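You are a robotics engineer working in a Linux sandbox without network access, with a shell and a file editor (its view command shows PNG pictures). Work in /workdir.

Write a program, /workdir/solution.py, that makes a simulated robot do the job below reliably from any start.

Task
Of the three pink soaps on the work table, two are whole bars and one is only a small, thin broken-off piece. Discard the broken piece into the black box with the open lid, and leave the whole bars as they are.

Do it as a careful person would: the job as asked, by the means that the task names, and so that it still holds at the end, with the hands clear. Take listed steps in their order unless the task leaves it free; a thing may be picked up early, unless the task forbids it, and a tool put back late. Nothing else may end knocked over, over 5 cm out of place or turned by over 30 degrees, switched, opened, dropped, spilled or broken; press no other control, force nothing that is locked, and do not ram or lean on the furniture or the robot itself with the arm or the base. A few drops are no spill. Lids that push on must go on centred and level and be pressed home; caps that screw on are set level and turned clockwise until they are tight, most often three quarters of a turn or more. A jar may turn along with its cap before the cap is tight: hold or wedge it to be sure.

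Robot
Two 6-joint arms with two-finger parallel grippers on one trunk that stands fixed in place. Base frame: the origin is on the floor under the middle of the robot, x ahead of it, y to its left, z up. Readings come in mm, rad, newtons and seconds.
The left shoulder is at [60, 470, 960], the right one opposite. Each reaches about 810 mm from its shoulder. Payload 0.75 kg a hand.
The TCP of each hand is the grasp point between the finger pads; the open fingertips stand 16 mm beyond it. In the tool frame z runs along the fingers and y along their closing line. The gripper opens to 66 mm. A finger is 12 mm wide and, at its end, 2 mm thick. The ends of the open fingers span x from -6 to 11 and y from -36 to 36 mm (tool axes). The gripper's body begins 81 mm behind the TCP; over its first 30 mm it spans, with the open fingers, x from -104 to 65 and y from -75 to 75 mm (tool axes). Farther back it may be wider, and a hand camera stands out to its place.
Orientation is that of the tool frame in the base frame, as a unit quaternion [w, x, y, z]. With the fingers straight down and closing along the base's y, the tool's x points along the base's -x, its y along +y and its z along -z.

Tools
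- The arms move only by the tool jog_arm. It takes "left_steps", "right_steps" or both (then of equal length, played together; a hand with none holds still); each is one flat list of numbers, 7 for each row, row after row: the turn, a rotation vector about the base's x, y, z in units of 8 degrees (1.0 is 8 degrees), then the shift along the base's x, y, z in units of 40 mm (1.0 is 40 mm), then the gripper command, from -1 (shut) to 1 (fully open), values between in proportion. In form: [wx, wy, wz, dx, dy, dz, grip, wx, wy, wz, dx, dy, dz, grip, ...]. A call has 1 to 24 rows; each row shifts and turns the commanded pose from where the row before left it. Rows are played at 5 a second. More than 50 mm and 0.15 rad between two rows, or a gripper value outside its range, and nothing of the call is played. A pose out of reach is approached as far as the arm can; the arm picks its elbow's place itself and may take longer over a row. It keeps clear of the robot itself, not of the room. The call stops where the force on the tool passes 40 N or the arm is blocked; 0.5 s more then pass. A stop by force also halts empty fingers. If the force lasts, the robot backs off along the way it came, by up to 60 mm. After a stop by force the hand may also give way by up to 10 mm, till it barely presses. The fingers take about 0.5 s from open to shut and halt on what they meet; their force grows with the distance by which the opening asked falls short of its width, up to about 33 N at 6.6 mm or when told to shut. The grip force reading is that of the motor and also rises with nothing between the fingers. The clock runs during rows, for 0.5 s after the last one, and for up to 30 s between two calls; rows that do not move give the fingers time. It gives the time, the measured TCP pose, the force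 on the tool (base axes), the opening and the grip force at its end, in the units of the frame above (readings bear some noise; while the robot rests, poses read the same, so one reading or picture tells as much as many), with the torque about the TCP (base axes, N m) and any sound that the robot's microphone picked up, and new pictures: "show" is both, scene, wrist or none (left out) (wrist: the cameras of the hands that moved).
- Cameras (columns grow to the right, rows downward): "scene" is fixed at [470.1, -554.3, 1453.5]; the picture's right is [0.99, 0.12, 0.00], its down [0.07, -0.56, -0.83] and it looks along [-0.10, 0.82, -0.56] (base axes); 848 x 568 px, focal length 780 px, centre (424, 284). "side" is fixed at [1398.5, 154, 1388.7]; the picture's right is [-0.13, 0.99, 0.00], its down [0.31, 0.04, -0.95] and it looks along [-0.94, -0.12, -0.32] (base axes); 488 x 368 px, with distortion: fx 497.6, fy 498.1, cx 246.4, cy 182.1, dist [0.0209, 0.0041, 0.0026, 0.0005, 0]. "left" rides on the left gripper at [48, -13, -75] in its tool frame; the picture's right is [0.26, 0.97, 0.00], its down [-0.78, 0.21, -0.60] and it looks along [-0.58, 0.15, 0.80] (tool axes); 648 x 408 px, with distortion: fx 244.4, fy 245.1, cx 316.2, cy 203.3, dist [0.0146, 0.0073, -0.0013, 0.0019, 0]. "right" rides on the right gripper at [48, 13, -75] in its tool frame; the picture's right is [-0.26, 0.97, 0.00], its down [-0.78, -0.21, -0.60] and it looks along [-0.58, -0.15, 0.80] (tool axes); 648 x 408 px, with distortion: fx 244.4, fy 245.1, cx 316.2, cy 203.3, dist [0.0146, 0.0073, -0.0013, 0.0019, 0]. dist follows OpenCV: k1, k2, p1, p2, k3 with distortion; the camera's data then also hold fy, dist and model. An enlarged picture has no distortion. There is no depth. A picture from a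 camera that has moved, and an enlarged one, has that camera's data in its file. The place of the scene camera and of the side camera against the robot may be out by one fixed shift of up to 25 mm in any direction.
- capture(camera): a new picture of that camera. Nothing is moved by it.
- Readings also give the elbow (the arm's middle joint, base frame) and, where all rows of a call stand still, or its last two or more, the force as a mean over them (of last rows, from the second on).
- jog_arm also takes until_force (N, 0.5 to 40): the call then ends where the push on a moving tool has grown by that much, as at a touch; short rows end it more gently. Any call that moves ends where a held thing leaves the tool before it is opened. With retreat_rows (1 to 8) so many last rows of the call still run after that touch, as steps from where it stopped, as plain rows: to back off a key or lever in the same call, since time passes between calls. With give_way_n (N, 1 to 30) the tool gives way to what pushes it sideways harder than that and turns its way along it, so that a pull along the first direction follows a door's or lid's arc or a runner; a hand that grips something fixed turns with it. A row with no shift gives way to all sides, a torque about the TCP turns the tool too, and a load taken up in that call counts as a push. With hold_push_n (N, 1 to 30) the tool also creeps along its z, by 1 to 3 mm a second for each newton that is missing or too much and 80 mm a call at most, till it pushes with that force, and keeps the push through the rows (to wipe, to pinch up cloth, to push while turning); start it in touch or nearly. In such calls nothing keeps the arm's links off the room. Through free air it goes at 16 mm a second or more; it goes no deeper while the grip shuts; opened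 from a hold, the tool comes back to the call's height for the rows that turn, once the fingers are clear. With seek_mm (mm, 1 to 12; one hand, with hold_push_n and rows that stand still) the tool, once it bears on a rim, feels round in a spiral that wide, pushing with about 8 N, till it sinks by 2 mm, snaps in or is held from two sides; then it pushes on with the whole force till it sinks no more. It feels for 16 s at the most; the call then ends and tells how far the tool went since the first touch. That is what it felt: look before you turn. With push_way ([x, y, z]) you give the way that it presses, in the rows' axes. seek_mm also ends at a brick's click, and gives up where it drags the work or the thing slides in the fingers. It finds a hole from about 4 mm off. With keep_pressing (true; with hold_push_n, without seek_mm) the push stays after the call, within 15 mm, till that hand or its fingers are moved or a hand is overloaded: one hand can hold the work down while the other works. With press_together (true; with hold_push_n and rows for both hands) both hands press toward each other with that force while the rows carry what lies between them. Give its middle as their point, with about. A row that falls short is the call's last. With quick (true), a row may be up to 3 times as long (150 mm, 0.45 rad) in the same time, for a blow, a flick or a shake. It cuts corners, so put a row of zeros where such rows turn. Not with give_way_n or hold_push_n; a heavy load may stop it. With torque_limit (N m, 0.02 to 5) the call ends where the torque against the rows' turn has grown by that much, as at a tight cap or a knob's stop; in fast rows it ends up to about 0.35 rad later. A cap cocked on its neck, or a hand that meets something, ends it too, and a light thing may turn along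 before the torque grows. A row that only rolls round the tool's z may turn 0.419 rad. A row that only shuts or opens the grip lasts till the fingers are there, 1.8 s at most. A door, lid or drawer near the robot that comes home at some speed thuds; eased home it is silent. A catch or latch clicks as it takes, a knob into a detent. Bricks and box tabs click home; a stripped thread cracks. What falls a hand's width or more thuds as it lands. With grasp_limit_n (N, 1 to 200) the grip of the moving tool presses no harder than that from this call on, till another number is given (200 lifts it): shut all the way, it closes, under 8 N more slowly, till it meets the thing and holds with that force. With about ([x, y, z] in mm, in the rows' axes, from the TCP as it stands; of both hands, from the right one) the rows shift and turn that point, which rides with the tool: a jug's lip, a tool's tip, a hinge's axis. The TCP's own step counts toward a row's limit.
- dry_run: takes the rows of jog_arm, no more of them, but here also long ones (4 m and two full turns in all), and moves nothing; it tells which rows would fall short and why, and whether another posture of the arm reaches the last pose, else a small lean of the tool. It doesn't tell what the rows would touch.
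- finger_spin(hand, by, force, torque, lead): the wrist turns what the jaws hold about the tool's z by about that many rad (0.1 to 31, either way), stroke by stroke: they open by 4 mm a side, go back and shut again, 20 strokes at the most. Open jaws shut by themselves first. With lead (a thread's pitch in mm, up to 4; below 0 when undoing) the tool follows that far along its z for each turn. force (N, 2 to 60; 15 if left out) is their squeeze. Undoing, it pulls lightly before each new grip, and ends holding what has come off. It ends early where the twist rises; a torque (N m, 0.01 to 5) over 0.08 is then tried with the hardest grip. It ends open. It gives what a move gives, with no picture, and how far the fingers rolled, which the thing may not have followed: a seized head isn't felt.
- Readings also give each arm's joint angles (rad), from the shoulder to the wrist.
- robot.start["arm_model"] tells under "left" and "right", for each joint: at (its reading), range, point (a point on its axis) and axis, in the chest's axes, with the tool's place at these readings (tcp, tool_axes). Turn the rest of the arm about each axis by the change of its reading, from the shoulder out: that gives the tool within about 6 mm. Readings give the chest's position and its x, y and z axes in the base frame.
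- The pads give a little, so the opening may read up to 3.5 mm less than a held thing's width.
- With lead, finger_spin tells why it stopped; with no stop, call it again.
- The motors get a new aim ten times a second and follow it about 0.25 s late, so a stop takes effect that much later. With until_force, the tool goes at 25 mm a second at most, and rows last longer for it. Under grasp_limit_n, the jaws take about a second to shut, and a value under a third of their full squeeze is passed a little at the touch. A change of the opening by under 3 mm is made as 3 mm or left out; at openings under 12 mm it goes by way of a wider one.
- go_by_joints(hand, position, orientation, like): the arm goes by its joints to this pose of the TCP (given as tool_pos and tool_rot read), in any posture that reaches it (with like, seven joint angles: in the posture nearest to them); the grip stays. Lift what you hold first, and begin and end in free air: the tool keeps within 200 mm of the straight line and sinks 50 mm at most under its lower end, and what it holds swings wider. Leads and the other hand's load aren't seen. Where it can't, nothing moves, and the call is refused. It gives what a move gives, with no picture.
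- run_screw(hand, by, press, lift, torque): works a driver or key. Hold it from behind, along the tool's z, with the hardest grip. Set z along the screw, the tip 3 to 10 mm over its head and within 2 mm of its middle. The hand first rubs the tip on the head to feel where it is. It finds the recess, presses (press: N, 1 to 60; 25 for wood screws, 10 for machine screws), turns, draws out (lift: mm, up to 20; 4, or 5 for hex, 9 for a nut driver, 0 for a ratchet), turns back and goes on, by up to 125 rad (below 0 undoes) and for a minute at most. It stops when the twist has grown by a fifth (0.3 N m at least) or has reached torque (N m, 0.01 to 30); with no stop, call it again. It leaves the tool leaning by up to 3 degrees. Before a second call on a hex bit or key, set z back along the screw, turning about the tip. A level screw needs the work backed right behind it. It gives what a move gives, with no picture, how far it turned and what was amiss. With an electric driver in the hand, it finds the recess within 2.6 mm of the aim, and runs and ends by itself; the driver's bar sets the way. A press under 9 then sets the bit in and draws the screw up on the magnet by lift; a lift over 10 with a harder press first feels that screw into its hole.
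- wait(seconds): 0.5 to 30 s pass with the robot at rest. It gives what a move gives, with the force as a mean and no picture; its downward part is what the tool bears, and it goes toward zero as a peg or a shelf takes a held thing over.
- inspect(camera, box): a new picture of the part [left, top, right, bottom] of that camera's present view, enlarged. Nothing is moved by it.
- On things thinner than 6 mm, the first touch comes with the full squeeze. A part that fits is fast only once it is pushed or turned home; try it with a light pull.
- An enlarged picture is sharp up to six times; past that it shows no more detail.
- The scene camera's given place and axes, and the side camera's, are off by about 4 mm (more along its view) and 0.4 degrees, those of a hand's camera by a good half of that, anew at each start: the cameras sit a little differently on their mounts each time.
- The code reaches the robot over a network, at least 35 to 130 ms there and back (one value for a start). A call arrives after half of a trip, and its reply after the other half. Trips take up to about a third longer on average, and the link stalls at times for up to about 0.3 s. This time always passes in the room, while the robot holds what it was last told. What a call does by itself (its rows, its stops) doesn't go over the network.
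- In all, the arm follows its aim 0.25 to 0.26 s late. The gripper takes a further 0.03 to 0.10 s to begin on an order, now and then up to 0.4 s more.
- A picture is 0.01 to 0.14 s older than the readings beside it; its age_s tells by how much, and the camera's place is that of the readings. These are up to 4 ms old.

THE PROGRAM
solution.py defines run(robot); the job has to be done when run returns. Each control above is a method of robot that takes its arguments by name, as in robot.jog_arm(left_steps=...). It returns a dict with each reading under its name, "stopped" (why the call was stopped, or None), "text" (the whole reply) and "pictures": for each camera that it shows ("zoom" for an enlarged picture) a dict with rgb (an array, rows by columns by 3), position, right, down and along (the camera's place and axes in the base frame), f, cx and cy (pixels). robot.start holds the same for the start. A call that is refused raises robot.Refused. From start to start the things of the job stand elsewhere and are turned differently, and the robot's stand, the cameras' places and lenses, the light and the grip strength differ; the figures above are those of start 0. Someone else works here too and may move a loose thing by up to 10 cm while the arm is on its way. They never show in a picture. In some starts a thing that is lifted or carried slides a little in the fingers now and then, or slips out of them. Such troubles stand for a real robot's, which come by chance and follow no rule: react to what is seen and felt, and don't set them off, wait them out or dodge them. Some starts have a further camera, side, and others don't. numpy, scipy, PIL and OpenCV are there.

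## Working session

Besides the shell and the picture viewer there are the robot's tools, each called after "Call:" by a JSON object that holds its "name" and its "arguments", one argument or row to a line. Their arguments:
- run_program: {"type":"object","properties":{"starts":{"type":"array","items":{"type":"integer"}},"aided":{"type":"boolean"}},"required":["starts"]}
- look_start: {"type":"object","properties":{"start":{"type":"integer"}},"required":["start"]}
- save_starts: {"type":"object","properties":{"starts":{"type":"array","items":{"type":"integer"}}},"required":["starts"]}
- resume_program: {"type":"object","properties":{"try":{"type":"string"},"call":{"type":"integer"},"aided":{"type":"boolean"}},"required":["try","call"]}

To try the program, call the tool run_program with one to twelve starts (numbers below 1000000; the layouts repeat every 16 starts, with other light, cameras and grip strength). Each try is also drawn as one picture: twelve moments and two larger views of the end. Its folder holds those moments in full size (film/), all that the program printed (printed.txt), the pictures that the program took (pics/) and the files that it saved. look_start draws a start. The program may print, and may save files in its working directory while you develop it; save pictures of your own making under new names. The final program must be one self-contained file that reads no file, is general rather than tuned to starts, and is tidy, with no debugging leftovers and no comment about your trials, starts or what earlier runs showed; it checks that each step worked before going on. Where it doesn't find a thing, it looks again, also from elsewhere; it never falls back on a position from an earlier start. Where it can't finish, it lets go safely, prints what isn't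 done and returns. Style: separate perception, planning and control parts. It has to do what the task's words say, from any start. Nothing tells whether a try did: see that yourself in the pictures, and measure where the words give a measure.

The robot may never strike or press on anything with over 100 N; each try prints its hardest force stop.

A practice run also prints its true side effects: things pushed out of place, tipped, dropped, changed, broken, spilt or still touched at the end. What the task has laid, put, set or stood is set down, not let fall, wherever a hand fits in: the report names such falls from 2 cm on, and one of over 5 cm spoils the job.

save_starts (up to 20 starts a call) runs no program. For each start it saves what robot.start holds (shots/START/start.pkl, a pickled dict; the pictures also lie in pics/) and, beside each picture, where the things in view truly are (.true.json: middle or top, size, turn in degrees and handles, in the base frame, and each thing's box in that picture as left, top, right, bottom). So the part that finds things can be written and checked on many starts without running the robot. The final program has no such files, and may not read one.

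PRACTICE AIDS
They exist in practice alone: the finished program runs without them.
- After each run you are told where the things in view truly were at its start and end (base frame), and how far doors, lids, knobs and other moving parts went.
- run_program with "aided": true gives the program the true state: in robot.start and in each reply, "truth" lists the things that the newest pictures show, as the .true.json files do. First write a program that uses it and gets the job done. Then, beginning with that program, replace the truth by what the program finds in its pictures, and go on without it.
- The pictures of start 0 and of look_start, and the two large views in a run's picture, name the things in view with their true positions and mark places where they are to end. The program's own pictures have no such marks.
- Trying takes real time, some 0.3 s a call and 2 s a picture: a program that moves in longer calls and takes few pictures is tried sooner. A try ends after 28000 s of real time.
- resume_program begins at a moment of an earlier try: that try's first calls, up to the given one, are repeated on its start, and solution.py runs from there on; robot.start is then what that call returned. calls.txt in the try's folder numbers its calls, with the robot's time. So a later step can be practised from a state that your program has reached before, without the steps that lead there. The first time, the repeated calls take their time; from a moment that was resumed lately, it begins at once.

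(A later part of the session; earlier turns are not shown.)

View /workdir/runs/010_start8/film.png

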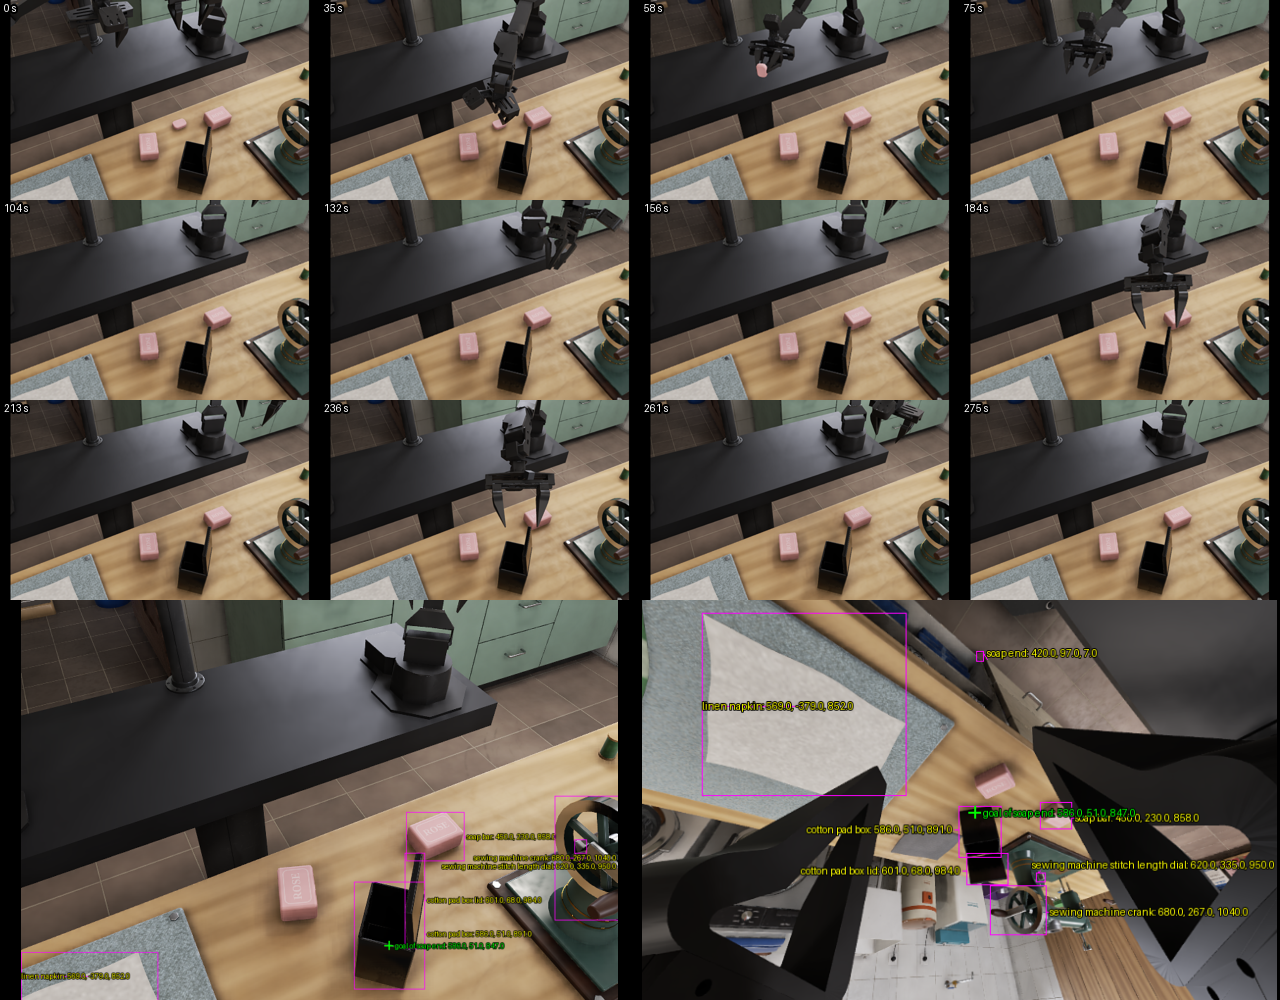

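```bash
cd /workdir && wc -l src/*.py && cat src/a_geom.py
```

```text
  263 src/a_geom.py
  557 src/b_perc.py
  315 src/c_plan.py
   98 src/d_ctrl.py
  254 src/e_job.py
 1487 total
"""Pick the broken-off piece of soap from the work table and discard it into the open black box.

Parts of this file: geometry (sizes of the things and of the hand), perception (outlines of
known shapes fitted to the pictures), planning (reach and clearance), control (moves that are
corrected by what the hand camera sees) and the job itself.  Lengths are in mm, angles in rad.
"""
import itertools
from collections import Counter
from copy import copy
from dataclasses import dataclass, replace

import cv2
import numpy as np
from scipy.linalg import block_diag
from scipy.spatial.transform import Rotation

# ======================================================================================
# Geometry
# ======================================================================================

TABLE_Z = 840.0
UP = np.array([0.0, 0.0, 1.0])
HANDS = ("left", "right")
RNG = np.random.default_rng(0)


def other_hand(hand):
    return HANDS[1 - HANDS.index(hand)]


def turn(rotvec):
    return Rotation.from_rotvec(rotvec).as_matrix()


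def rotvec_of(matrix):
    return Rotation.from_matrix(matrix).as_rotvec()


def unit(v):
    return v / np.linalg.norm(v, axis=-1, keepdims=True)


def ramp(value, zero, one):
    return np.clip((value - zero) / (one - zero), 0.0, 1.0)


@dataclass(frozen=True)
class Pose:
    """A frame: its origin p and its axes as the columns of R.  Both may be stacks."""
    p: np.ndarray
    R: np.ndarray

    def __getitem__(self, index):
        return Pose(self.p[index], self.R[index])

    def apply(self, points):
        return points @ np.swapaxes(self.R, -1, -2) + self.p[..., None, :]

    def local(self, points):
        return (points - self.p) @ self.R

    def shifted(self, shift):
        return Pose(self.p + shift, self.R)

    def backed(self, distance):
        """The pose drawn back along its own z."""
        return self.shifted(-distance * self.R[..., 2])

    def then(self, inner):
        """A pose that is given in this frame, in the outer frame."""
        return Pose(self.p + self.R @ inner.p, self.R @ inner.R)

    def inverse(self):
        return Pose(-self.p @ self.R, self.R.T)

    def relative(self, other):
        """Another pose in this frame."""
        return self.inverse().then(other)

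    def step_to(self, other):
        """The shift and the turn, as six numbers in the outer frame, that lead to another pose."""
        return np.concatenate([other.p - self.p, rotvec_of(other.R @ np.swapaxes(self.R, -1, -2))], axis=-1)

    def stepped(self, step):
        return Pose(self.p + step[..., :3], turn(step[..., 3:]) @ self.R)

    def line_to(self, other):
        """Poses along the straight way to another pose."""
        return self.stepped(np.linspace(0, 1, 200)[:, None] * self.step_to(other))


@dataclass(frozen=True)
class Block:
    """An oriented cuboid."""
    centre: np.ndarray
    half: np.ndarray
    R: np.ndarray

    @staticmethod
    def spanning(xs, ys, zs):
        low, high = np.array([xs, ys, zs], float).T
        return Block((low + high) / 2, (high - low) / 2, np.eye(3))

    def placed(self, pose):
        return Block(pose.p + pose.R @ self.centre, self.half, pose.R @ self.R)

    def corners(self):
        return self.centre + (np.array(list(itertools.product((-1, 1), repeat=3))) * self.half) @ self.R.T

    def distance(self, points):
        """Signed distance of points from the surface."""
        q = np.abs((points - self.centre) @ self.R) - self.half
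        return np.linalg.norm(np.maximum(q, 0), axis=-1) + np.minimum(q.max(axis=-1), 0)

    def crossing(self, origin, rays):
        """Where rays enter and leave, the axis of the face that they enter, and the cosine against it."""
        origin, rays = (origin - self.centre) @ self.R, rays @ self.R + 1e-12
        near, far = ((sign * np.sign(rays) * self.half - origin) / rays for sign in (-1, 1))
        face = near.argmax(axis=-1)
        return near.max(axis=-1), far.min(axis=-1), face, np.abs(np.take_along_axis(rays, face[..., None], -1))[..., 0]


def rounded_slab(size, corner, edge):
    """Vertices of a slab that stands on z = 0, with round corners and round upper and lower edges."""
    vertices = []
    for rise, inset in ((0, 1), (0.3, 0.3), (1, 0)):
        for angle in np.radians([0, 30, 60, 90]):
            radius = corner - inset * edge
            x = size[0] / 2 - corner + radius * np.cos(angle)
            y = size[1] / 2 - corner + radius * np.sin(angle)
            vertices += itertools.product((-x, x), (-y, y), (rise * edge, size[2] - rise * edge))
    return np.unique(np.round(vertices, 3), axis=0)


@dataclass(frozen=True, eq=False)
class Shape:
    """A kind of thing in its own frame, whose origin lies on the table."""
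    name: str
    colour: str        # the colour map in which it stands out
    hulls: tuple       # vertices of the convex parts that make its outline
    blocks: tuple      # what the hand has to keep clear of
    core: np.ndarray   # a point well inside it
    yaws: np.ndarray   # the turns at which it is looked for


def soap_shape(name, size, corner, edge):
    x, y, z = size
    return Shape(name, "pink", (rounded_slab(size, corner, edge),),
                 (Block.spanning((-x / 2, x / 2), (-y / 2, y / 2), (0, z)),),
                 np.array([0, 0, z / 2]), np.radians(np.arange(0, 180, 15)))


PIECE_SIZE = np.array([46.0, 31.0, 14.0])
PIECE = soap_shape("piece", PIECE_SIZE, 12.0, 3.5)
HELD_PIECE = replace(PIECE, colour="held")
BAR = soap_shape("bar", (76.0, 54.0, 36.0), 5.0, 5.0)

# The box has its hinge on its +y side; the open lid leans a little over the mouth.
BOX_SIZE = np.array([88.0, 70.0, 102.0])
BOX_WALL = 3.0
BOX_MOUTH = BOX_SIZE[:2] / 2 - BOX_WALL      # half its length and width
BOX_BODY = Block.spanning((-44, 44), (-35, 35), (0, 102))
BOX_LID = Block.spanning((-44, 44), (-68.5, 1.5), (-9, 1)).placed(
    Pose(np.array([0, 32.7, 111.0]), turn([-np.radians(80), 0, 0])))
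LID_FACE = ((102, 109, 178), (32, 24, 12))      # heights, and the y of the lid's inner face at them
BOX_WALLS = (Block.spanning((-44, -41), (-35, 35), (0, 102)), Block.spanning((41, 44), (-35, 35), (0, 102)),
             Block.spanning((-44, 44), (-35, -32), (0, 102)), Block.spanning((-44, 44), (32, 35), (0, 102)))
BOX = Shape("box", "dark", (rounded_slab(BOX_SIZE, 2.0, 1.0), BOX_LID.corners()), BOX_WALLS + (BOX_LID,),
            np.array([0, 0, 60.0]), np.radians(np.arange(0, 360, 12)))

# The sewing machine, from the point under its wheel: only ever an obstacle.
MACHINE = Shape("machine", "green",
                (Block.spanning((-95, 95), (-12, 380), (12, 22)).corners(),
                 rounded_slab((72, 72, 230), 35.0, 10.0) + (0, 55, 5),
                 Block.spanning((-25, 25), (55, 360), (175, 225)).corners()),
                (Block.spanning((-110, 110), (-35, 400), (0, 24)), Block.spanning((-58, 45), (12, 100), (0, 240)),
                 Block.spanning((-66, 66), (-18, 12), (134, 266)), Block.spanning((40, 70), (-85, 0), (185, 215)),
                 Block.spanning((-45, 45), (55, 400), (0, 290))),
                np.array([-70, 15, 22.0]), np.radians([-5, 0, 5]))

# The hand in the tool frame.  A finger's rows: z, x from, x to, and y from, y to outside its pad.
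FINGERTIP = 16.0
FULL_OPENING = 66.0
LINK_RADIUS = 42.0
FINGER_SECTIONS = np.array([[16, -5, 8, 0, 2], [-10, -13, 15, 2, 15], [-35, -22, 21, 4, 25],
                            [-55, -30, 30, 6, 28], [-64, -28, 28, 7, 28], [-76, -21, 21, 7, 28]], float)
HAND_BLOCKS = (Block.spanning((-22, 24), (-77, 77), (-107, -76)),
               Block.spanning((-116, -62), (-26, 26), (-143, -98)),
               Block.spanning((-62, 33), (-32, 32), (-180, -90)))
HAND_CAMERA = {"left": Block.spanning((24, 66), (-26, -2), (-97, -72)),
               "right": Block.spanning((24, 66), (2, 26), (-97, -72))}


def finger_points(opening, side, sections=FINGER_SECTIONS):
    return np.array([(x, side * (opening / 2 + y), z) for z, x0, x1, y0, y1 in sections
                     for x in (x0, x1) for y in (y0, y1)])


def tool_pose(reading, hand):
    w, x, y, z = reading[hand + "_tool_rot"]
    return Pose(np.array(reading[hand + "_tool_pos"], float), Rotation.from_quat([x, y, z, w]).as_matrix())


class Kinematics:
    """One arm.  Its joints: waist, upper arm and forearm from the vertical, forearm roll, wrist bend, spin."""

    def __init__(self, start, hand):
        model = start["arm_model"][hand]
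        points = np.array(model["point"]) @ np.array(start["chest axes"]) + start["chest position"]
        self.shoulder = points[1]
        self.upper, self.fore = (np.linalg.norm(points[b] - points[a]) for a, b in ((1, 3), (3, 5)))
        self.tool = np.linalg.norm(np.array(model["tcp"]) - model["point"][5])
        upper_arm, outward = points[3] - points[1], unit((points[5] - points[1])[:2])
        crank = np.arctan2(upper_arm[:2] @ outward, upper_arm[2]) - model["at"][1]
        ranges = np.array(model["range"])
        self.low = np.array([ranges[0, 0], ranges[1, 0] + crank, 0, ranges[4, 0], 0.15, ranges[6, 0]])
        self.high = np.array([ranges[0, 1], ranges[1, 1] + crank, np.pi, ranges[4, 1], ranges[5, 1], ranges[6, 1]])

    def wrist(self, pose):
        return pose.p - self.tool * pose.R[..., 2]

    def stretch(self, pose):
        """How far the wrist is from the shoulder, as a share of the straight arm."""
        return np.linalg.norm(self.wrist(pose) - self.shoulder, axis=-1) / (self.upper + self.fore)

    def joints(self, pose):
        x, y, z = np.moveaxis(self.wrist(pose) - self.shoulder, -1, 0)
        span, slope = np.sqrt(x * x + y * y + z * z), np.arctan2(np.hypot(x, y), z)

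        def corner(near, far):
            return np.arccos(np.clip((span ** 2 + near ** 2 - far ** 2) / (2 * span * near), -1, 1))

        waist, fore = np.arctan2(y, x), slope + corner(self.fore, self.upper)
        W = np.swapaxes(self._turns("ZY", waist, fore), -1, -2) @ pose.R
        return np.stack([waist, slope - corner(self.upper, self.fore), fore,
                         np.arctan2(W[..., 1, 2], W[..., 0, 2]), np.arccos(np.clip(W[..., 2, 2], -1, 1)),
                         np.arctan2(W[..., 2, 1], -W[..., 2, 0])], axis=-1)

    @staticmethod
    def _turns(axes, *angles):
        return Rotation.from_euler(axes, np.stack(angles, axis=-1)).as_matrix()

    def elbow(self, q):
        return self.shoulder + self.upper * self._turns("ZY", q[..., 0], q[..., 1])[..., 2]

    def pose(self, q):
        forearm = self._turns("ZY", q[..., 0], q[..., 2])
        R = forearm @ self._turns("ZYZ", q[..., 3], q[..., 4], q[..., 5])
        return Pose(self.elbow(q) + self.fore * forearm[..., 2] + self.tool * R[..., 2], R)

    def slack(self, q):
        """The angle left to the nearest end of a joint's travel."""
        return np.minimum(q - self.low, self.high - q).min(axis=-1)

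    def jacobian(self, pose):
        """Shift (rows 0 to 2) and turn (rows 3 to 5) of the tool for a turn of each joint."""
        q, wrist = self.joints(pose), self.wrist(pose)
        elbow, across = self.elbow(q), np.array([-np.sin(q[0]), np.cos(q[0]), 0])
        forearm, fingers = unit(wrist - elbow), pose.R[:, 2]
        axes = np.array([UP, across, across, forearm, unit(np.cross(forearm, fingers)), fingers])
        pivots = np.array([self.shoulder, self.shoulder, elbow, wrist, wrist, wrist])
        return np.vstack([np.cross(axes, pose.p - pivots).T, axes.T])
```

```bash
cd /workdir && sed -n 1,330p src/b_perc.py
```

```text
# ======================================================================================
# Perception
# ======================================================================================

SEARCH_X, SEARCH_Y = (290, 830), (-400, 480)
SHAPES = {"bar 1": BAR, "bar 2": BAR, "box": BOX, "piece": PIECE, "machine": MACHINE}


@dataclass(eq=False)
class Thing:
    shape: Shape
    p: np.ndarray
    yaw: float

    @property
    def pose(self):
        c, s = np.cos(self.yaw), np.sin(self.yaw)
        return Pose(self.p, np.array([[c, -s, 0], [s, c, 0], [0, 0, 1]]))

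    @property
    def core(self):
        return self.p + self.pose.R @ self.shape.core

    def blocks(self):
        return [block.placed(self.pose) for block in self.shape.blocks]


@dataclass(frozen=True)
class Offset:
    """How far a camera or a hand truly is from its reading: a shift, and a turn about its origin."""
    shift: np.ndarray
    rotvec: np.ndarray

    def true_pose(self, read):
        return Pose(read.p + self.shift, turn(self.rotvec) @ read.R)

    def read_pose(self, true):
        return Pose(true.p - self.shift, turn(-self.rotvec) @ true.R)

    def plus(self, change):
        return Offset(self.shift + change[:3], self.rotvec + change[3:])


NO_OFFSET = Offset(np.zeros(3), np.zeros(3))


def colour_maps(rgb):
    """How much each pixel looks like soap, black plastic, green enamel or the wooden top (0 to 1).

    Colours are taken against the table's wood, which cancels the camera's cast and brightness.
    The edge maps are not saturated, so that an edge lies where they fall fastest.
    """
    image = cv2.GaussianBlur(rgb.astype(np.float32), (0, 0), 0.7) + 2
    red, blue = np.log(image[..., 0] / image[..., 1]), np.log(image[..., 2] / image[..., 1])
    level = image.max(axis=2)
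    wooden = (blue < -0.14) & (blue > -0.6) & (red > 0.04) & (red < 0.33) & (level > 105)
    wood_red, wood_blue, wood_level = ([np.median(c[wooden]) for c in (red, blue, level)]
                                       if wooden.sum() > 500 else (0.17, -0.3, 185.0))
    level = level / wood_level
    magenta = (red + blue - wood_red - wood_blue) / -wood_blue
    green = ramp(red, -0.02, -0.1) * ramp(level, 0.1, 0.17) * ramp(level, 0.9, 0.75)
    red, blue = red / wood_red, blue / wood_blue
    pink = ramp(magenta, 0.3, 0.7) * ramp(red, 0.3, 0.65)
    pink_edge = np.clip(magenta, -0.5, 1.6) * ramp(level, 0.2, 0.35)
    return {"pink": pink * ramp(level, 0.35, 0.55),
            "pink edge": pink_edge,
            "held": pink * ramp(level, 0.12, 0.25),
            "held edge": np.clip(magenta, -0.5, 1.2) * ramp(level, 0.1, 0.25),
            "dark": ramp(level, 0.55, 0.25),
            "dark edge": 1.8 * (1 - np.minimum(level, 1.15)),
            "glare": ramp(image[..., 1], 228, 245),
            "green": green,
            "green edge": green,
            "wood": ramp(magenta, 0.7, 0.4) * ramp(blue, 0.2, 0.45) * ramp(red, 0.15, 0.4) * ramp(level, 0.4, 0.6)}


def inside_polygon(corners, pixels):
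    """Which pixels lie in a convex polygon, given in the order of cv2.convexHull."""
    steps = np.roll(corners, -1, axis=0) - corners
    relative = pixels[:, None] - corners
    return (steps[:, 0] * relative[..., 1] - steps[:, 1] * relative[..., 0] > 0).all(axis=1)


class View:
    """One picture, free of distortion, with the place of its camera and the parts that the robot hides."""

    def __init__(self, camera, picture, reading):
        self.camera = camera
        self.focal = np.array([picture["f"], picture.get("fy", picture["f"])])
        self.middle = np.array([picture["cx"], picture["cy"]])
        self.read = Pose(np.array(picture["position"], float), Rotation.from_matrix(
            np.array([picture["right"], picture["down"], picture["along"]]).T).as_matrix())
        self.mount = tool_pose(reading, camera) if camera in HANDS else self.read
        self.place(NO_OFFSET)
        self.rgb = np.ascontiguousarray(picture["rgb"])
        covered = np.ones(self.rgb.shape[:2], np.float32)
        if picture.get("dist") is not None:
            K = np.array([[self.focal[0], 0, self.middle[0]], [0, self.focal[1], self.middle[1]], [0, 0, 1]])
            self.rgb, covered = (cv2.undistort(a, K, np.array(picture["dist"], float)) for a in (self.rgb, covered))
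        self.maps = colour_maps(self.rgb)
        self.open = cv2.erode((covered > 0.99).astype(np.uint8), np.ones((5, 5), np.uint8), borderValue=0)

    def hide(self, points):
        """Leave out the part of the picture that a convex body covers."""
        pixels, depth = self.project(points)
        if (depth > 4).sum() >= 3:
            hull = cv2.convexHull(np.clip(pixels[depth > 4], -8000, 8000).astype(np.int32))
            cv2.fillConvexPoly(self.open, hull, 0)
            cv2.polylines(self.open, [hull], True, 0, 14)

    def place(self, offset):
        """Put the camera where this offset of its mount takes it."""
        self.offset, R = offset, turn(offset.rotvec)
        self.frame = Pose(self.mount.p + offset.shift + R @ (self.read.p - self.mount.p), R @ self.read.R)

    def project(self, points, frames=None):
        """Pixels and depths of points, in this picture or if the camera stood at each of these frames."""
        seen = self.frame.local(points) if frames is None else (points - frames.p[:, None]) @ frames.R
        depth = np.maximum(seen[..., 2], 1.0)
        return seen[..., :2] / depth[..., None] * self.focal + self.middle, depth

    def pixels_for(self, width, point):
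        return max(1.5, width * self.focal[0] / self.project(point)[1])

    @staticmethod
    def at(image, pixels):
        """The image's values at the nearest pixels, 0 beyond its border."""
        col, row = np.moveaxis(np.rint(np.clip(pixels, -1, 9999)).astype(int), -1, 0)
        inside = (col >= 0) & (row >= 0) & (col < image.shape[1]) & (row < image.shape[0])
        return image[row * inside, col * inside] * inside

    def shows(self, points, frames=None):
        """Which points lie in the part of the picture that the robot leaves free."""
        pixels, depth = self.project(points, frames)
        return (self.at(self.open, pixels) > 0) & (depth > 10)

    def hulls(self, thing):
        """For each convex part of a thing: the points that make its outline, and their pixels."""
        found = []
        for vertices in thing.shape.hulls:
            points = thing.pose.apply(vertices)
            pixels, depth = self.project(points)
            if depth.min() > 10:
                order = cv2.convexHull(pixels.astype(np.float32), returnPoints=False)[:, 0]
                found.append((points[order], pixels[order]))
        return found

    def outline(self, thing, count, others=()):
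        """Points spread along a thing's outline, their outward normals, and which no other thing hides."""
        hulls = self.hulls(thing)
        result = [np.zeros((0, 5))]
        for index, (points, pixels) in enumerate(hulls):
            steps = np.roll(pixels, -1, axis=0) - pixels
            ends = np.r_[0, np.cumsum(np.linalg.norm(steps, axis=1))]
            along = (np.arange(count) + 0.5) / count * ends[-1]
            edge = np.searchsorted(ends, along) - 1
            share = ((along - ends[edge]) / np.diff(ends)[edge])[:, None]
            samples = points[edge] * (1 - share) + np.roll(points, -1, axis=0)[edge] * share
            normals = unit(steps[edge])[:, ::-1] * (1, -1)
            outer = np.ones(count, bool)
            for _, cover in hulls[:index] + hulls[index + 1:]:
                outer &= ~inside_polygon(cover, self.project(samples)[0] + 2 * normals)
            result.append(np.c_[samples, normals][outer])
        result = np.vstack(result)
        points, normals = result[:, :3], result[:, 3:]
        pixels, depth = self.project(points)
        clear = np.ones(len(points), bool)
        for other in others:
            for corners, cover in self.hulls(other) if other is not thing else ():
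                covered = inside_polygon(cover, pixels + 2 * normals)
                if other.shape.colour == thing.shape.colour:
                    clear &= ~covered & ~inside_polygon(cover, pixels - max(3, self.pixels_for(3, thing.core)) * normals)
                else:
                    clear &= ~(covered & (depth > self.project(corners)[1].mean()))
        return points, normals, clear

    def evidence(self, colour, pixels, normals, gap):
        """Per outline pixel: up to 1 for an edge of that colour, 0 if hidden, down to -1 for bare table."""
        inner, outer = pixels - gap * normals, pixels + gap * normals
        inside, outside = self.at(self.maps[colour], inner), self.at(self.maps[colour], outer)
        if colour == "pink":
            outside = np.maximum(outside, 0.6 * (1 - self.at(self.maps["wood"], outer)))
            against = np.maximum(1 - inside - self.at(self.maps["dark"], inner) - self.at(self.maps["glare"], inner), 0)
        else:
            against = self.at(self.maps["wood"], inner)
        return (inside * (1 - outside) - against) * self.at(self.open, inner) * self.at(self.open, outer)

    def judge(self, thing, others=()):
        """The shares of a thing's outline that speak for and against its being there."""
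        points, normals, clear = self.outline(thing, 48, others)
        if not len(points):
            return 0.0, 0.0
        evidence = clear * self.evidence(thing.shape.colour, self.project(points)[0], normals,
                                         max(2.0, self.pixels_for(2.5, thing.core)))
        return float(np.maximum(evidence, 0).mean()), float(np.maximum(-evidence, 0).mean())

    def sight(self, thing, others=()):
        """How clearly the picture shows a thing at its place, from -1 to 1."""
        support, against = self.judge(thing, others)
        return support - against

    def contradicts(self, thing, others=()):
        return self.judge(thing, others)[1] > 0.17


def mirroring(view, box, pixels):
    """Which pixels show a face of the glossy box at so flat an angle that it mirrors the table."""
    rays = unit(np.c_[(pixels - view.middle) / view.focal, np.ones(len(pixels))]) @ view.frame.R.T
    flat = np.zeros(len(pixels), bool)
    for part in (BOX_BODY, BOX_LID):
        near, far, face, slant = part.placed(box.pose).crossing(view.frame.p, rays)
        mouth = (face == 2) & (part is BOX_BODY)
        flat |= (near < far) & ~mouth & (slant < 0.27)
    return flat


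def find_edges(view, thing, others, reach):
    """Where the picture shows edges within reach (mm) of a thing's outline: points, normals, pixels."""
    points, normals, clear = view.outline(thing, 64, others)
    points, normals = points[clear], normals[clear]
    if not len(points):
        return points, normals, normals
    colour, pixels = thing.shape.colour, view.project(points)[0]
    reach = int(np.ceil(np.clip(view.pixels_for(reach, thing.core), 2.5, 40)))
    steps = np.arange(-reach - 2, reach + 2.1, 0.5)
    lines = pixels[:, None] + steps[:, None] * normals[:, None]
    profile = cv2.remap(view.maps[colour + " edge"].astype(np.float32),
                        np.clip(lines, -9, 9999).astype(np.float32), None, cv2.INTER_LINEAR)
    visible = view.at(view.open, lines) > 0
    before, after = profile[:, :-8], profile[:, 8:]
    drop = (before - after) * (visible[:, :-8] & visible[:, 8:]) * ramp(before, 0.45, 0.9)
    best = np.argmax(drop * (1 - 0.3 * (steps[4:-4] / reach) ** 2), axis=1)
    rows, window = np.arange(len(best)), best[:, None] + np.arange(8)
    fall = np.maximum(-np.diff(profile, axis=1)[rows[:, None], window], 0) ** 2 + 1e-12
    edges = pixels + (((steps[window] + 0.25) * fall).sum(axis=1) / fall.sum(axis=1))[:, None] * normals
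    good = (drop[rows, best] > 0.35) & (view.at(view.open, edges + 4 * normals) > 0)
    good &= view.at(view.open, pixels) > 0
    if colour == "pink":
        good &= view.at(view.maps["dark"], edges + 3 * normals) < 0.7
    elif thing.shape is BOX:
        good &= ~mirroring(view, thing, pixels - 1.5 * normals)
    return points[good], normals[good], edges[good]


def fit_outlines(views, things, prior, others, reaches=(6, 4, 4, 3, 2, 2), moved=None):
    """Shift the cameras and the things until the outlines lie on the edges in the pictures.

    The unknowns are six per view (shift, turn) and four per thing (shift, yaw); prior is their
    covariance, and moved is how far they already are from its mean.  Returns both anew.
    """
    information = np.linalg.inv(prior)
    moved = np.zeros(len(prior)) if moved is None else moved
    first_thing = 6 * len(views)
    for reach in reaches:
        normal, rhs = information.copy(), -information @ moved
        for (i, view), (j, thing) in itertools.product(enumerate(views), enumerate(things)):
            points, normals, edges = find_edges(view, thing, others, reach)
            if len(points) < 8:
                continue
            pixels, depth = view.project(points)
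            miss = ((edges - pixels) * normals).sum(axis=1)
            weights = 0.15 / (1 + (miss / max(0.8, 0.35 * view.pixels_for(reach, thing.core))) ** 2)
            slope = normals * view.focal / depth[:, None]
            slope = np.c_[slope, -(slope * (pixels - view.middle) / view.focal).sum(axis=1)] @ view.frame.R.T
            J = np.c_[-slope, -np.cross(points - view.mount.p - view.offset.shift, slope),
                      slope, np.cross(points - thing.p, slope)[:, 2]]
            columns = np.r_[6 * i + np.arange(6), first_thing + 4 * j + np.arange(4)]
            normal[np.ix_(columns, columns)] += J.T @ (J * weights[:, None])
            rhs[columns] += J.T @ (weights * miss)
        step = np.linalg.solve(normal, rhs)
        moved = moved + step
        for view, change in zip(views, step[:first_thing].reshape(-1, 6)):
            view.place(view.offset.plus(change))
        for thing, change in zip(things, step[first_thing:].reshape(-1, 4)):
            thing.p, thing.yaw = thing.p + change[:3], thing.yaw + change[3]
    return np.linalg.inv(normal), moved


def fit_thing(views, thing, others=(), spread=(15, 15, 0.5, 0.4)):
    """Fit one thing with the cameras held still."""
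    fit_outlines(views, [thing], np.diag(np.r_[np.full(6 * len(views), 1e-5), spread] ** 2), others,
                 (8, 6, 6, 4, 4, 3, 2))
    return thing


def align(view, things, prior):
    """Find the camera's offset, drawn from its prior, that brings the known things onto the picture."""
    outlines = [(thing, *view.outline(thing, 24, things)) for thing in things]
    start, best = view.offset, np.zeros(6)
    root = np.linalg.cholesky(prior)
    for scale, width in ((1.2, 6.0), (0.4, 4.0), (0.15, 3.0)):
        draws = best + np.r_[np.zeros((1, 6)), scale * RNG.standard_normal((1500, 6))]
        changes = draws @ root.T
        R = turn(start.rotvec + changes[:, 3:])
        places = view.mount.p + start.shift + changes[:, :3] + R @ (view.read.p - view.mount.p)
        scores = -0.01 * (draws ** 2).sum(axis=1)
        for thing, points, normals, clear in outlines:
            if clear.any():
                pixels = view.project(points[clear], Pose(places, R @ view.read.R))[0]
                evidence = view.evidence(thing.shape.colour, pixels, normals[clear],
                                         view.pixels_for(width, thing.core))
                scores += np.maximum(evidence, 0.3 * evidence).sum(axis=1) / len(points)
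        best = draws[np.argmax(scores)]
    view.place(start.plus(root @ best))
    fit_outlines([view], things, block_diag(prior, 1e-8 * np.eye(4 * len(things))), things,
                 (10, 8, 6, 4, 3), np.r_[root @ best, np.zeros(4 * len(things))])


def search(view, shape, count=3):
    """The places and turns on the table at which a shape fits this picture best."""
    step = 5 if shape.colour == "pink" else 8
    grid = table_top(step)
    pixels = view.project(grid + shape.core)[0]
    grid = grid[view.at(view.maps[shape.colour], pixels) * view.at(view.open, pixels) > 0.5]
    around = np.linspace(0, 2 * np.pi, 16, endpoint=False)
    ring = (60 if shape is PIECE else 90) * np.c_[np.cos(around), np.sin(around), 0 * around]
    grid = grid[view.at(view.maps["wood"], view.project((grid + shape.core * (1, 1, 0))[:, None] + ring)[0])
                .mean(axis=1) > 0.1]
    cells = np.unique(grid[:, :2] // 60, axis=0, return_inverse=True)[1].ravel()
    found = []
    for cell in np.unique(cells):
        places = grid[cells == cell]
        for yaw in shape.yaws:
            model = Thing(shape, places.mean(axis=0), yaw)
            points, normals, _ = view.outline(model, 24)
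            if len(points):
                pixels = view.project(points + (places - model.p)[:, None])[0]
                scores = view.evidence(shape.colour, pixels, normals, view.pixels_for(0.7 * step, model.core)).mean(1)
                found.append((scores.max(), Thing(shape, places[scores.argmax()], yaw)))
```

```bash
cd /workdir && sed -n 331,700p src/b_perc.py
```

```text
    best = []
    for score, thing in sorted(found, key=lambda pair: -pair[0]):
        if score > 0.1 and len(best) < count and not any(alike(thing, other) for other in best):
            best.append(thing)
    return best


def alike(a, b):
    turned = abs((a.yaw - b.yaw + np.pi) % (2 * np.pi) - np.pi)
    return np.linalg.norm(a.p - b.p) < 25 and (a.shape is not BOX or turned < 0.6)


def stands_in(a, b):
    """Whether the middle of one thing is too near to another thing for both to be there."""
    solids = [BOX_BODY.placed(b.pose)] if b.shape is BOX else b.blocks()
    return min(block.distance(a.p + 7 * UP) for block in solids) < (5 if a.shape is PIECE else 20)


def fit_load(view, load):
    """The piece's pose between the fingers: a new one if the hand camera shows that it has moved."""
    view, tool, piece = copy(view), load.inverse(), Thing(HELD_PIECE, np.zeros(3), 0.0)
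    view.mount, view.read = tool, tool.then(view.mount.relative(view.read))
    view.place(NO_OFFSET)
    before, axes = view.sight(piece), block_diag(tool.R, tool.R)
    align(view, [piece], axes @ np.diag([5.0, 1.0, 2.0, 0.03, 0.1, 0.04]) ** 2 @ axes.T)
    return view.offset.true_pose(tool).inverse() if view.sight(piece) > max(before + 0.03, 0.2) else load


def box_floor(box, step):
    """Points over the floor of the box, at the height of a piece that lies on it."""
    x, y = (np.arange(-half + 4, half - 3, step) for half in BOX_MOUTH)
    return box.pose.apply(np.array(np.meshgrid(x, y, 14.0)).reshape(3, -1).T)


def table_top(step):
    return np.array(np.meshgrid(np.arange(*SEARCH_X, step), np.arange(*SEARCH_Y, step), TABLE_Z)).reshape(3, -1).T


class World:
    """Where the things stand and how far each camera and hand is from its reading, as one Kalman filter.

    A hand's error is made of errors in its six joints plus a free shift and turn.
    """

    def __init__(self, start):
        self.arms = {hand: Kinematics(start, hand) for hand in HANDS}
        self.things = {}
        self.views = {}
        self._machine_seen = 0.15      # it never moves, so only a better sight of it than the best so far counts
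        self._first = {hand: self.arms[hand].jacobian(tool_pose(start, hand))[:3] for hand in HANDS}
        self._last = {hand: tool_pose(start, hand) for hand in HANDS}
        fixed = [14.0] * 3 + [0.006] * 3
        hand = [8.0] * 3 + [0.015] * 3 + list(np.radians([1.5, 1.2, 1.5, 4.0, 2.5, 2.5]))
        spreads = {"scene": fixed, "side": fixed, "left": hand, "right": hand,
                   **{name: [1.0] * 4 for name in SHAPES}}
        ends = np.cumsum([len(spread) for spread in spreads.values()])
        self._slots = {name: np.arange(end - len(spread), end) for (name, spread), end in zip(spreads.items(), ends)}
        self._afresh = {camera: 1.5 * np.array(spread[:6]) for camera, spread in spreads.items()}
        self._state = np.zeros(ends[-1])
        self._covariance = np.diag(np.concatenate(list(spreads.values())) ** 2)

    def _mapping(self, name, read=None):
        """The matrix that gives a camera's offset, or a thing's place, from the filter's state."""
        part = np.eye(len(self._slots[name]))
        if name in HANDS:
            J = self.arms[name].jacobian(read)
            part = np.c_[np.eye(6), np.r_[J[:3] - self._first[name], J[3:]]]
        rows = np.zeros((len(part), len(self._state)))
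        rows[:, self._slots[name]] = part
        return rows

    def offset(self, camera, read):
        return NO_OFFSET.plus(self._mapping(camera, read) @ self._state)

    def true_pose(self, hand, read):
        return self.offset(hand, read).true_pose(read)

    def read_pose(self, hand, true):
        """What the hand reads when it truly is at this pose."""
        read = self.offset(hand, true).read_pose(true)
        return self.offset(hand, read).read_pose(true)

    def joint_errors(self, hand):
        """A hand's error as a shift of the whole arm and an angle for each joint."""
        state = self._state[self._slots[hand]]
        return state[:3] - self._first[hand] @ state[6:], state[6:]

    def view(self, camera, picture, reading):
        """A picture as a view, placed where its camera is expected, less what the arms hide."""
        view = View(camera, picture, reading)
        view.place(self.offset(camera, view.mount))
        for hand, arm in self.arms.items():
            tool = self.true_pose(hand, tool_pose(reading, hand))
            for side in (-1, 1):
                view.hide(tool.apply(finger_points(reading[hand + "_gripper_width"], side)))
            if hand != camera:
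                for block in HAND_BLOCKS + (HAND_CAMERA[hand],):
                    view.hide(tool.apply(block.corners()))
                joints = (arm.shoulder, np.array(reading[hand + "_elbow"]), arm.wrist(tool))
                for ends in (joints[:2], joints[1:]):
                    view.hide(np.vstack([end + LINK_RADIUS * np.r_[np.eye(3), -np.eye(3)] for end in ends]))
        return view

    def _loosen(self, name, spread):
        slots = self._slots[name][:len(spread)]
        self._covariance[slots, slots] += np.square(spread)

    def _enter(self, name, thing):
        self.things[name] = thing
        self._covariance[self._slots[name]] = self._covariance[:, self._slots[name]] = 0
        self._loosen(name, [40, 40, 2.0 if name == "piece" else 0.5, 0.5])

    def _register(self, view):
        """Place a view's camera by the known things: afresh, if several of them then fit much better."""
        marks = [replace(thing) for thing in self.things.values() if thing.shape is not MACHINE]
        if not marks:
            return
        align(view, marks, self._against(self._mapping(view.camera, view.mount)))
        if any(view.contradicts(mark, marks) for mark in marks):
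            fresh = copy(view)
            align(fresh, marks, np.diag(self._afresh[view.camera] ** 2))
            gains = np.array([fresh.sight(mark, marks) - view.sight(mark, marks) for mark in marks])
            if (gains > 0.3).sum() >= 2 and gains.min() > -0.3:
                view.place(fresh.offset)
                self._loosen(view.camera, self._afresh[view.camera])

    def _revise(self, name, views, thorough):
        """Look for a thing that is unknown or not where it was."""
        current, shape = self.things.get(name), SHAPES[name]
        others = [thing for key, thing in self.things.items() if key != name]

        def possible(thing):
            return not any(stands_in(other, thing) if shape is MACHINE else stands_in(thing, other)
                           for other in others if other.shape in (BAR, BOX))

        def support(thing):
            return sum(view.sight(thing, others) for view in views) if possible(thing) else -1.0

        if current is not None and not thorough and (
                shape is MACHINE or not any(view.contradicts(current, others) for view in views)):
            return
        rivals = [fit_thing(views, rival, others) for view in views for rival in search(view, shape)
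                  if possible(rival)]
        best = max(rivals, key=support, default=None)
        standing = support(current) if current is not None else 0.0
        needed = max(self._machine_seen, standing) if shape is MACHINE else max(0.3, standing + 0.15)
        if best is not None and support(best) > needed:
            self._enter(name, best)
            if shape is MACHINE:
                self._machine_seen = support(best)
        elif standing < -0.25:
            del self.things[name]

    def observe(self, views, names=tuple(SHAPES), thorough=False):
        """Take in pictures of one moment.  names: the things that stand on the table."""
        self.things = {name: thing for name, thing in self.things.items() if name in names}
        for name, thing in self.things.items():
            self._loosen(name, [1.5, 1.5, 0.2, 0.03] if name == "piece" else [0.5, 0.5, 0.05, 0.005])
        for view in views:
            self.views[view.camera] = view
            if view.camera in HANDS:
                last, self._last[view.camera] = self._last[view.camera], view.mount
                way = np.linalg.norm(view.mount.p - last.p) + 150 * np.linalg.norm(rotvec_of(view.mount.R @ last.R.T))
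                self._loosen(view.camera, np.repeat([1.0, 0.003], 3) * np.sqrt(0.1 + way / 60))
        mappings = [self._mapping(view.camera, view.mount) for view in views]
        expected = [NO_OFFSET.plus(rows @ self._state) for rows in mappings]
        for view, offset in zip(views, expected):
            view.place(offset)
            self._register(view)
        for name in names:
            self._revise(name, views, thorough)
        marks = [name for name in self.things if name != "machine"]
        rows = np.vstack(mappings + [self._mapping(name) for name in marks])
        prior = rows @ self._covariance @ rows.T
        moved = np.concatenate([np.r_[view.offset.shift - offset.shift, view.offset.rotvec - offset.rotvec]
                                for view, offset in zip(views, expected)] + [np.zeros(4 * len(marks))])
        posterior, moved = fit_outlines(views, [self.things[name] for name in marks], prior,
                                        list(self.things.values()), moved=moved)
        gain = np.linalg.solve(prior, rows @ self._covariance).T
        change = gain @ moved
        self._state += change
        self._covariance -= gain @ (prior - posterior) @ gain.T
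        self._covariance = (self._covariance + self._covariance.T) / 2
        if "machine" in self.things and marks:
            shift = np.mean([change[self._slots[name][:2]] for name in marks], axis=0)
            self.things["machine"].p = self.things["machine"].p + np.r_[shift, 0]

    def _against(self, rows):
        """The covariance of a camera's offset against the things as a whole."""
        marks = [self._mapping(name)[:3] for name in self.things if name != "machine"]
        rows = rows - np.r_[np.mean(marks, axis=0), np.zeros((3, len(self._state)))]
        return rows @ self._covariance @ rows.T + np.diag(np.repeat([0.5, 0.001], 3) ** 2)

    def unblocked(self, eyes, points):
        """For each eye, which points no thing stands in front of."""
        rays = points - eyes[:, None]
        free = np.ones(rays.shape[:2], bool)
        for name, thing in self.things.items():
            for block in thing.blocks() if name != "piece" else ():
                enter, leave = block.crossing(eyes[:, None], rays)[:2]
                free &= (enter > leave) | (enter > 1) | (leave < 0)
        return free

    def visible(self, camera, points, frames=None):
        """Which points a camera has in free sight: in its newest picture, or from each of these frames."""
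        view = self.views[camera]
        frames = view.frame[None] if frames is None else frames
        return view.shows(points, frames) & self.unblocked(frames.p, points)

    def pink_in_box(self, camera):
        """The area of the box's floor, in square mm, on which the newest picture shows soap.

        It is nearly dark in there, so the soap tells by its hue alone.
        """
        view, points = self.views[camera], box_floor(self.things["box"], 2.0)
        points = points[self.visible(camera, points)[0]]
        if not len(points):
            return 0.0
        image = cv2.GaussianBlur(view.rgb.astype(np.float32), (0, 0), view.pixels_for(2.0, points[0]))
        red, green, blue = (view.at(channel, view.project(points)[0]) for channel in cv2.split(image))
        return 4.0 * np.count_nonzero((red > 1.3 * green + 1.5) & (red + blue > 2.2 * green + 1.0))

    def sight(self, camera, name):
        """How clearly that camera's newest picture shows a thing where it is taken to be (up to 1)."""
        if name not in self.things:
            return 0.0
        return self.views[camera].sight(self.things[name], list(self.things.values()))
```

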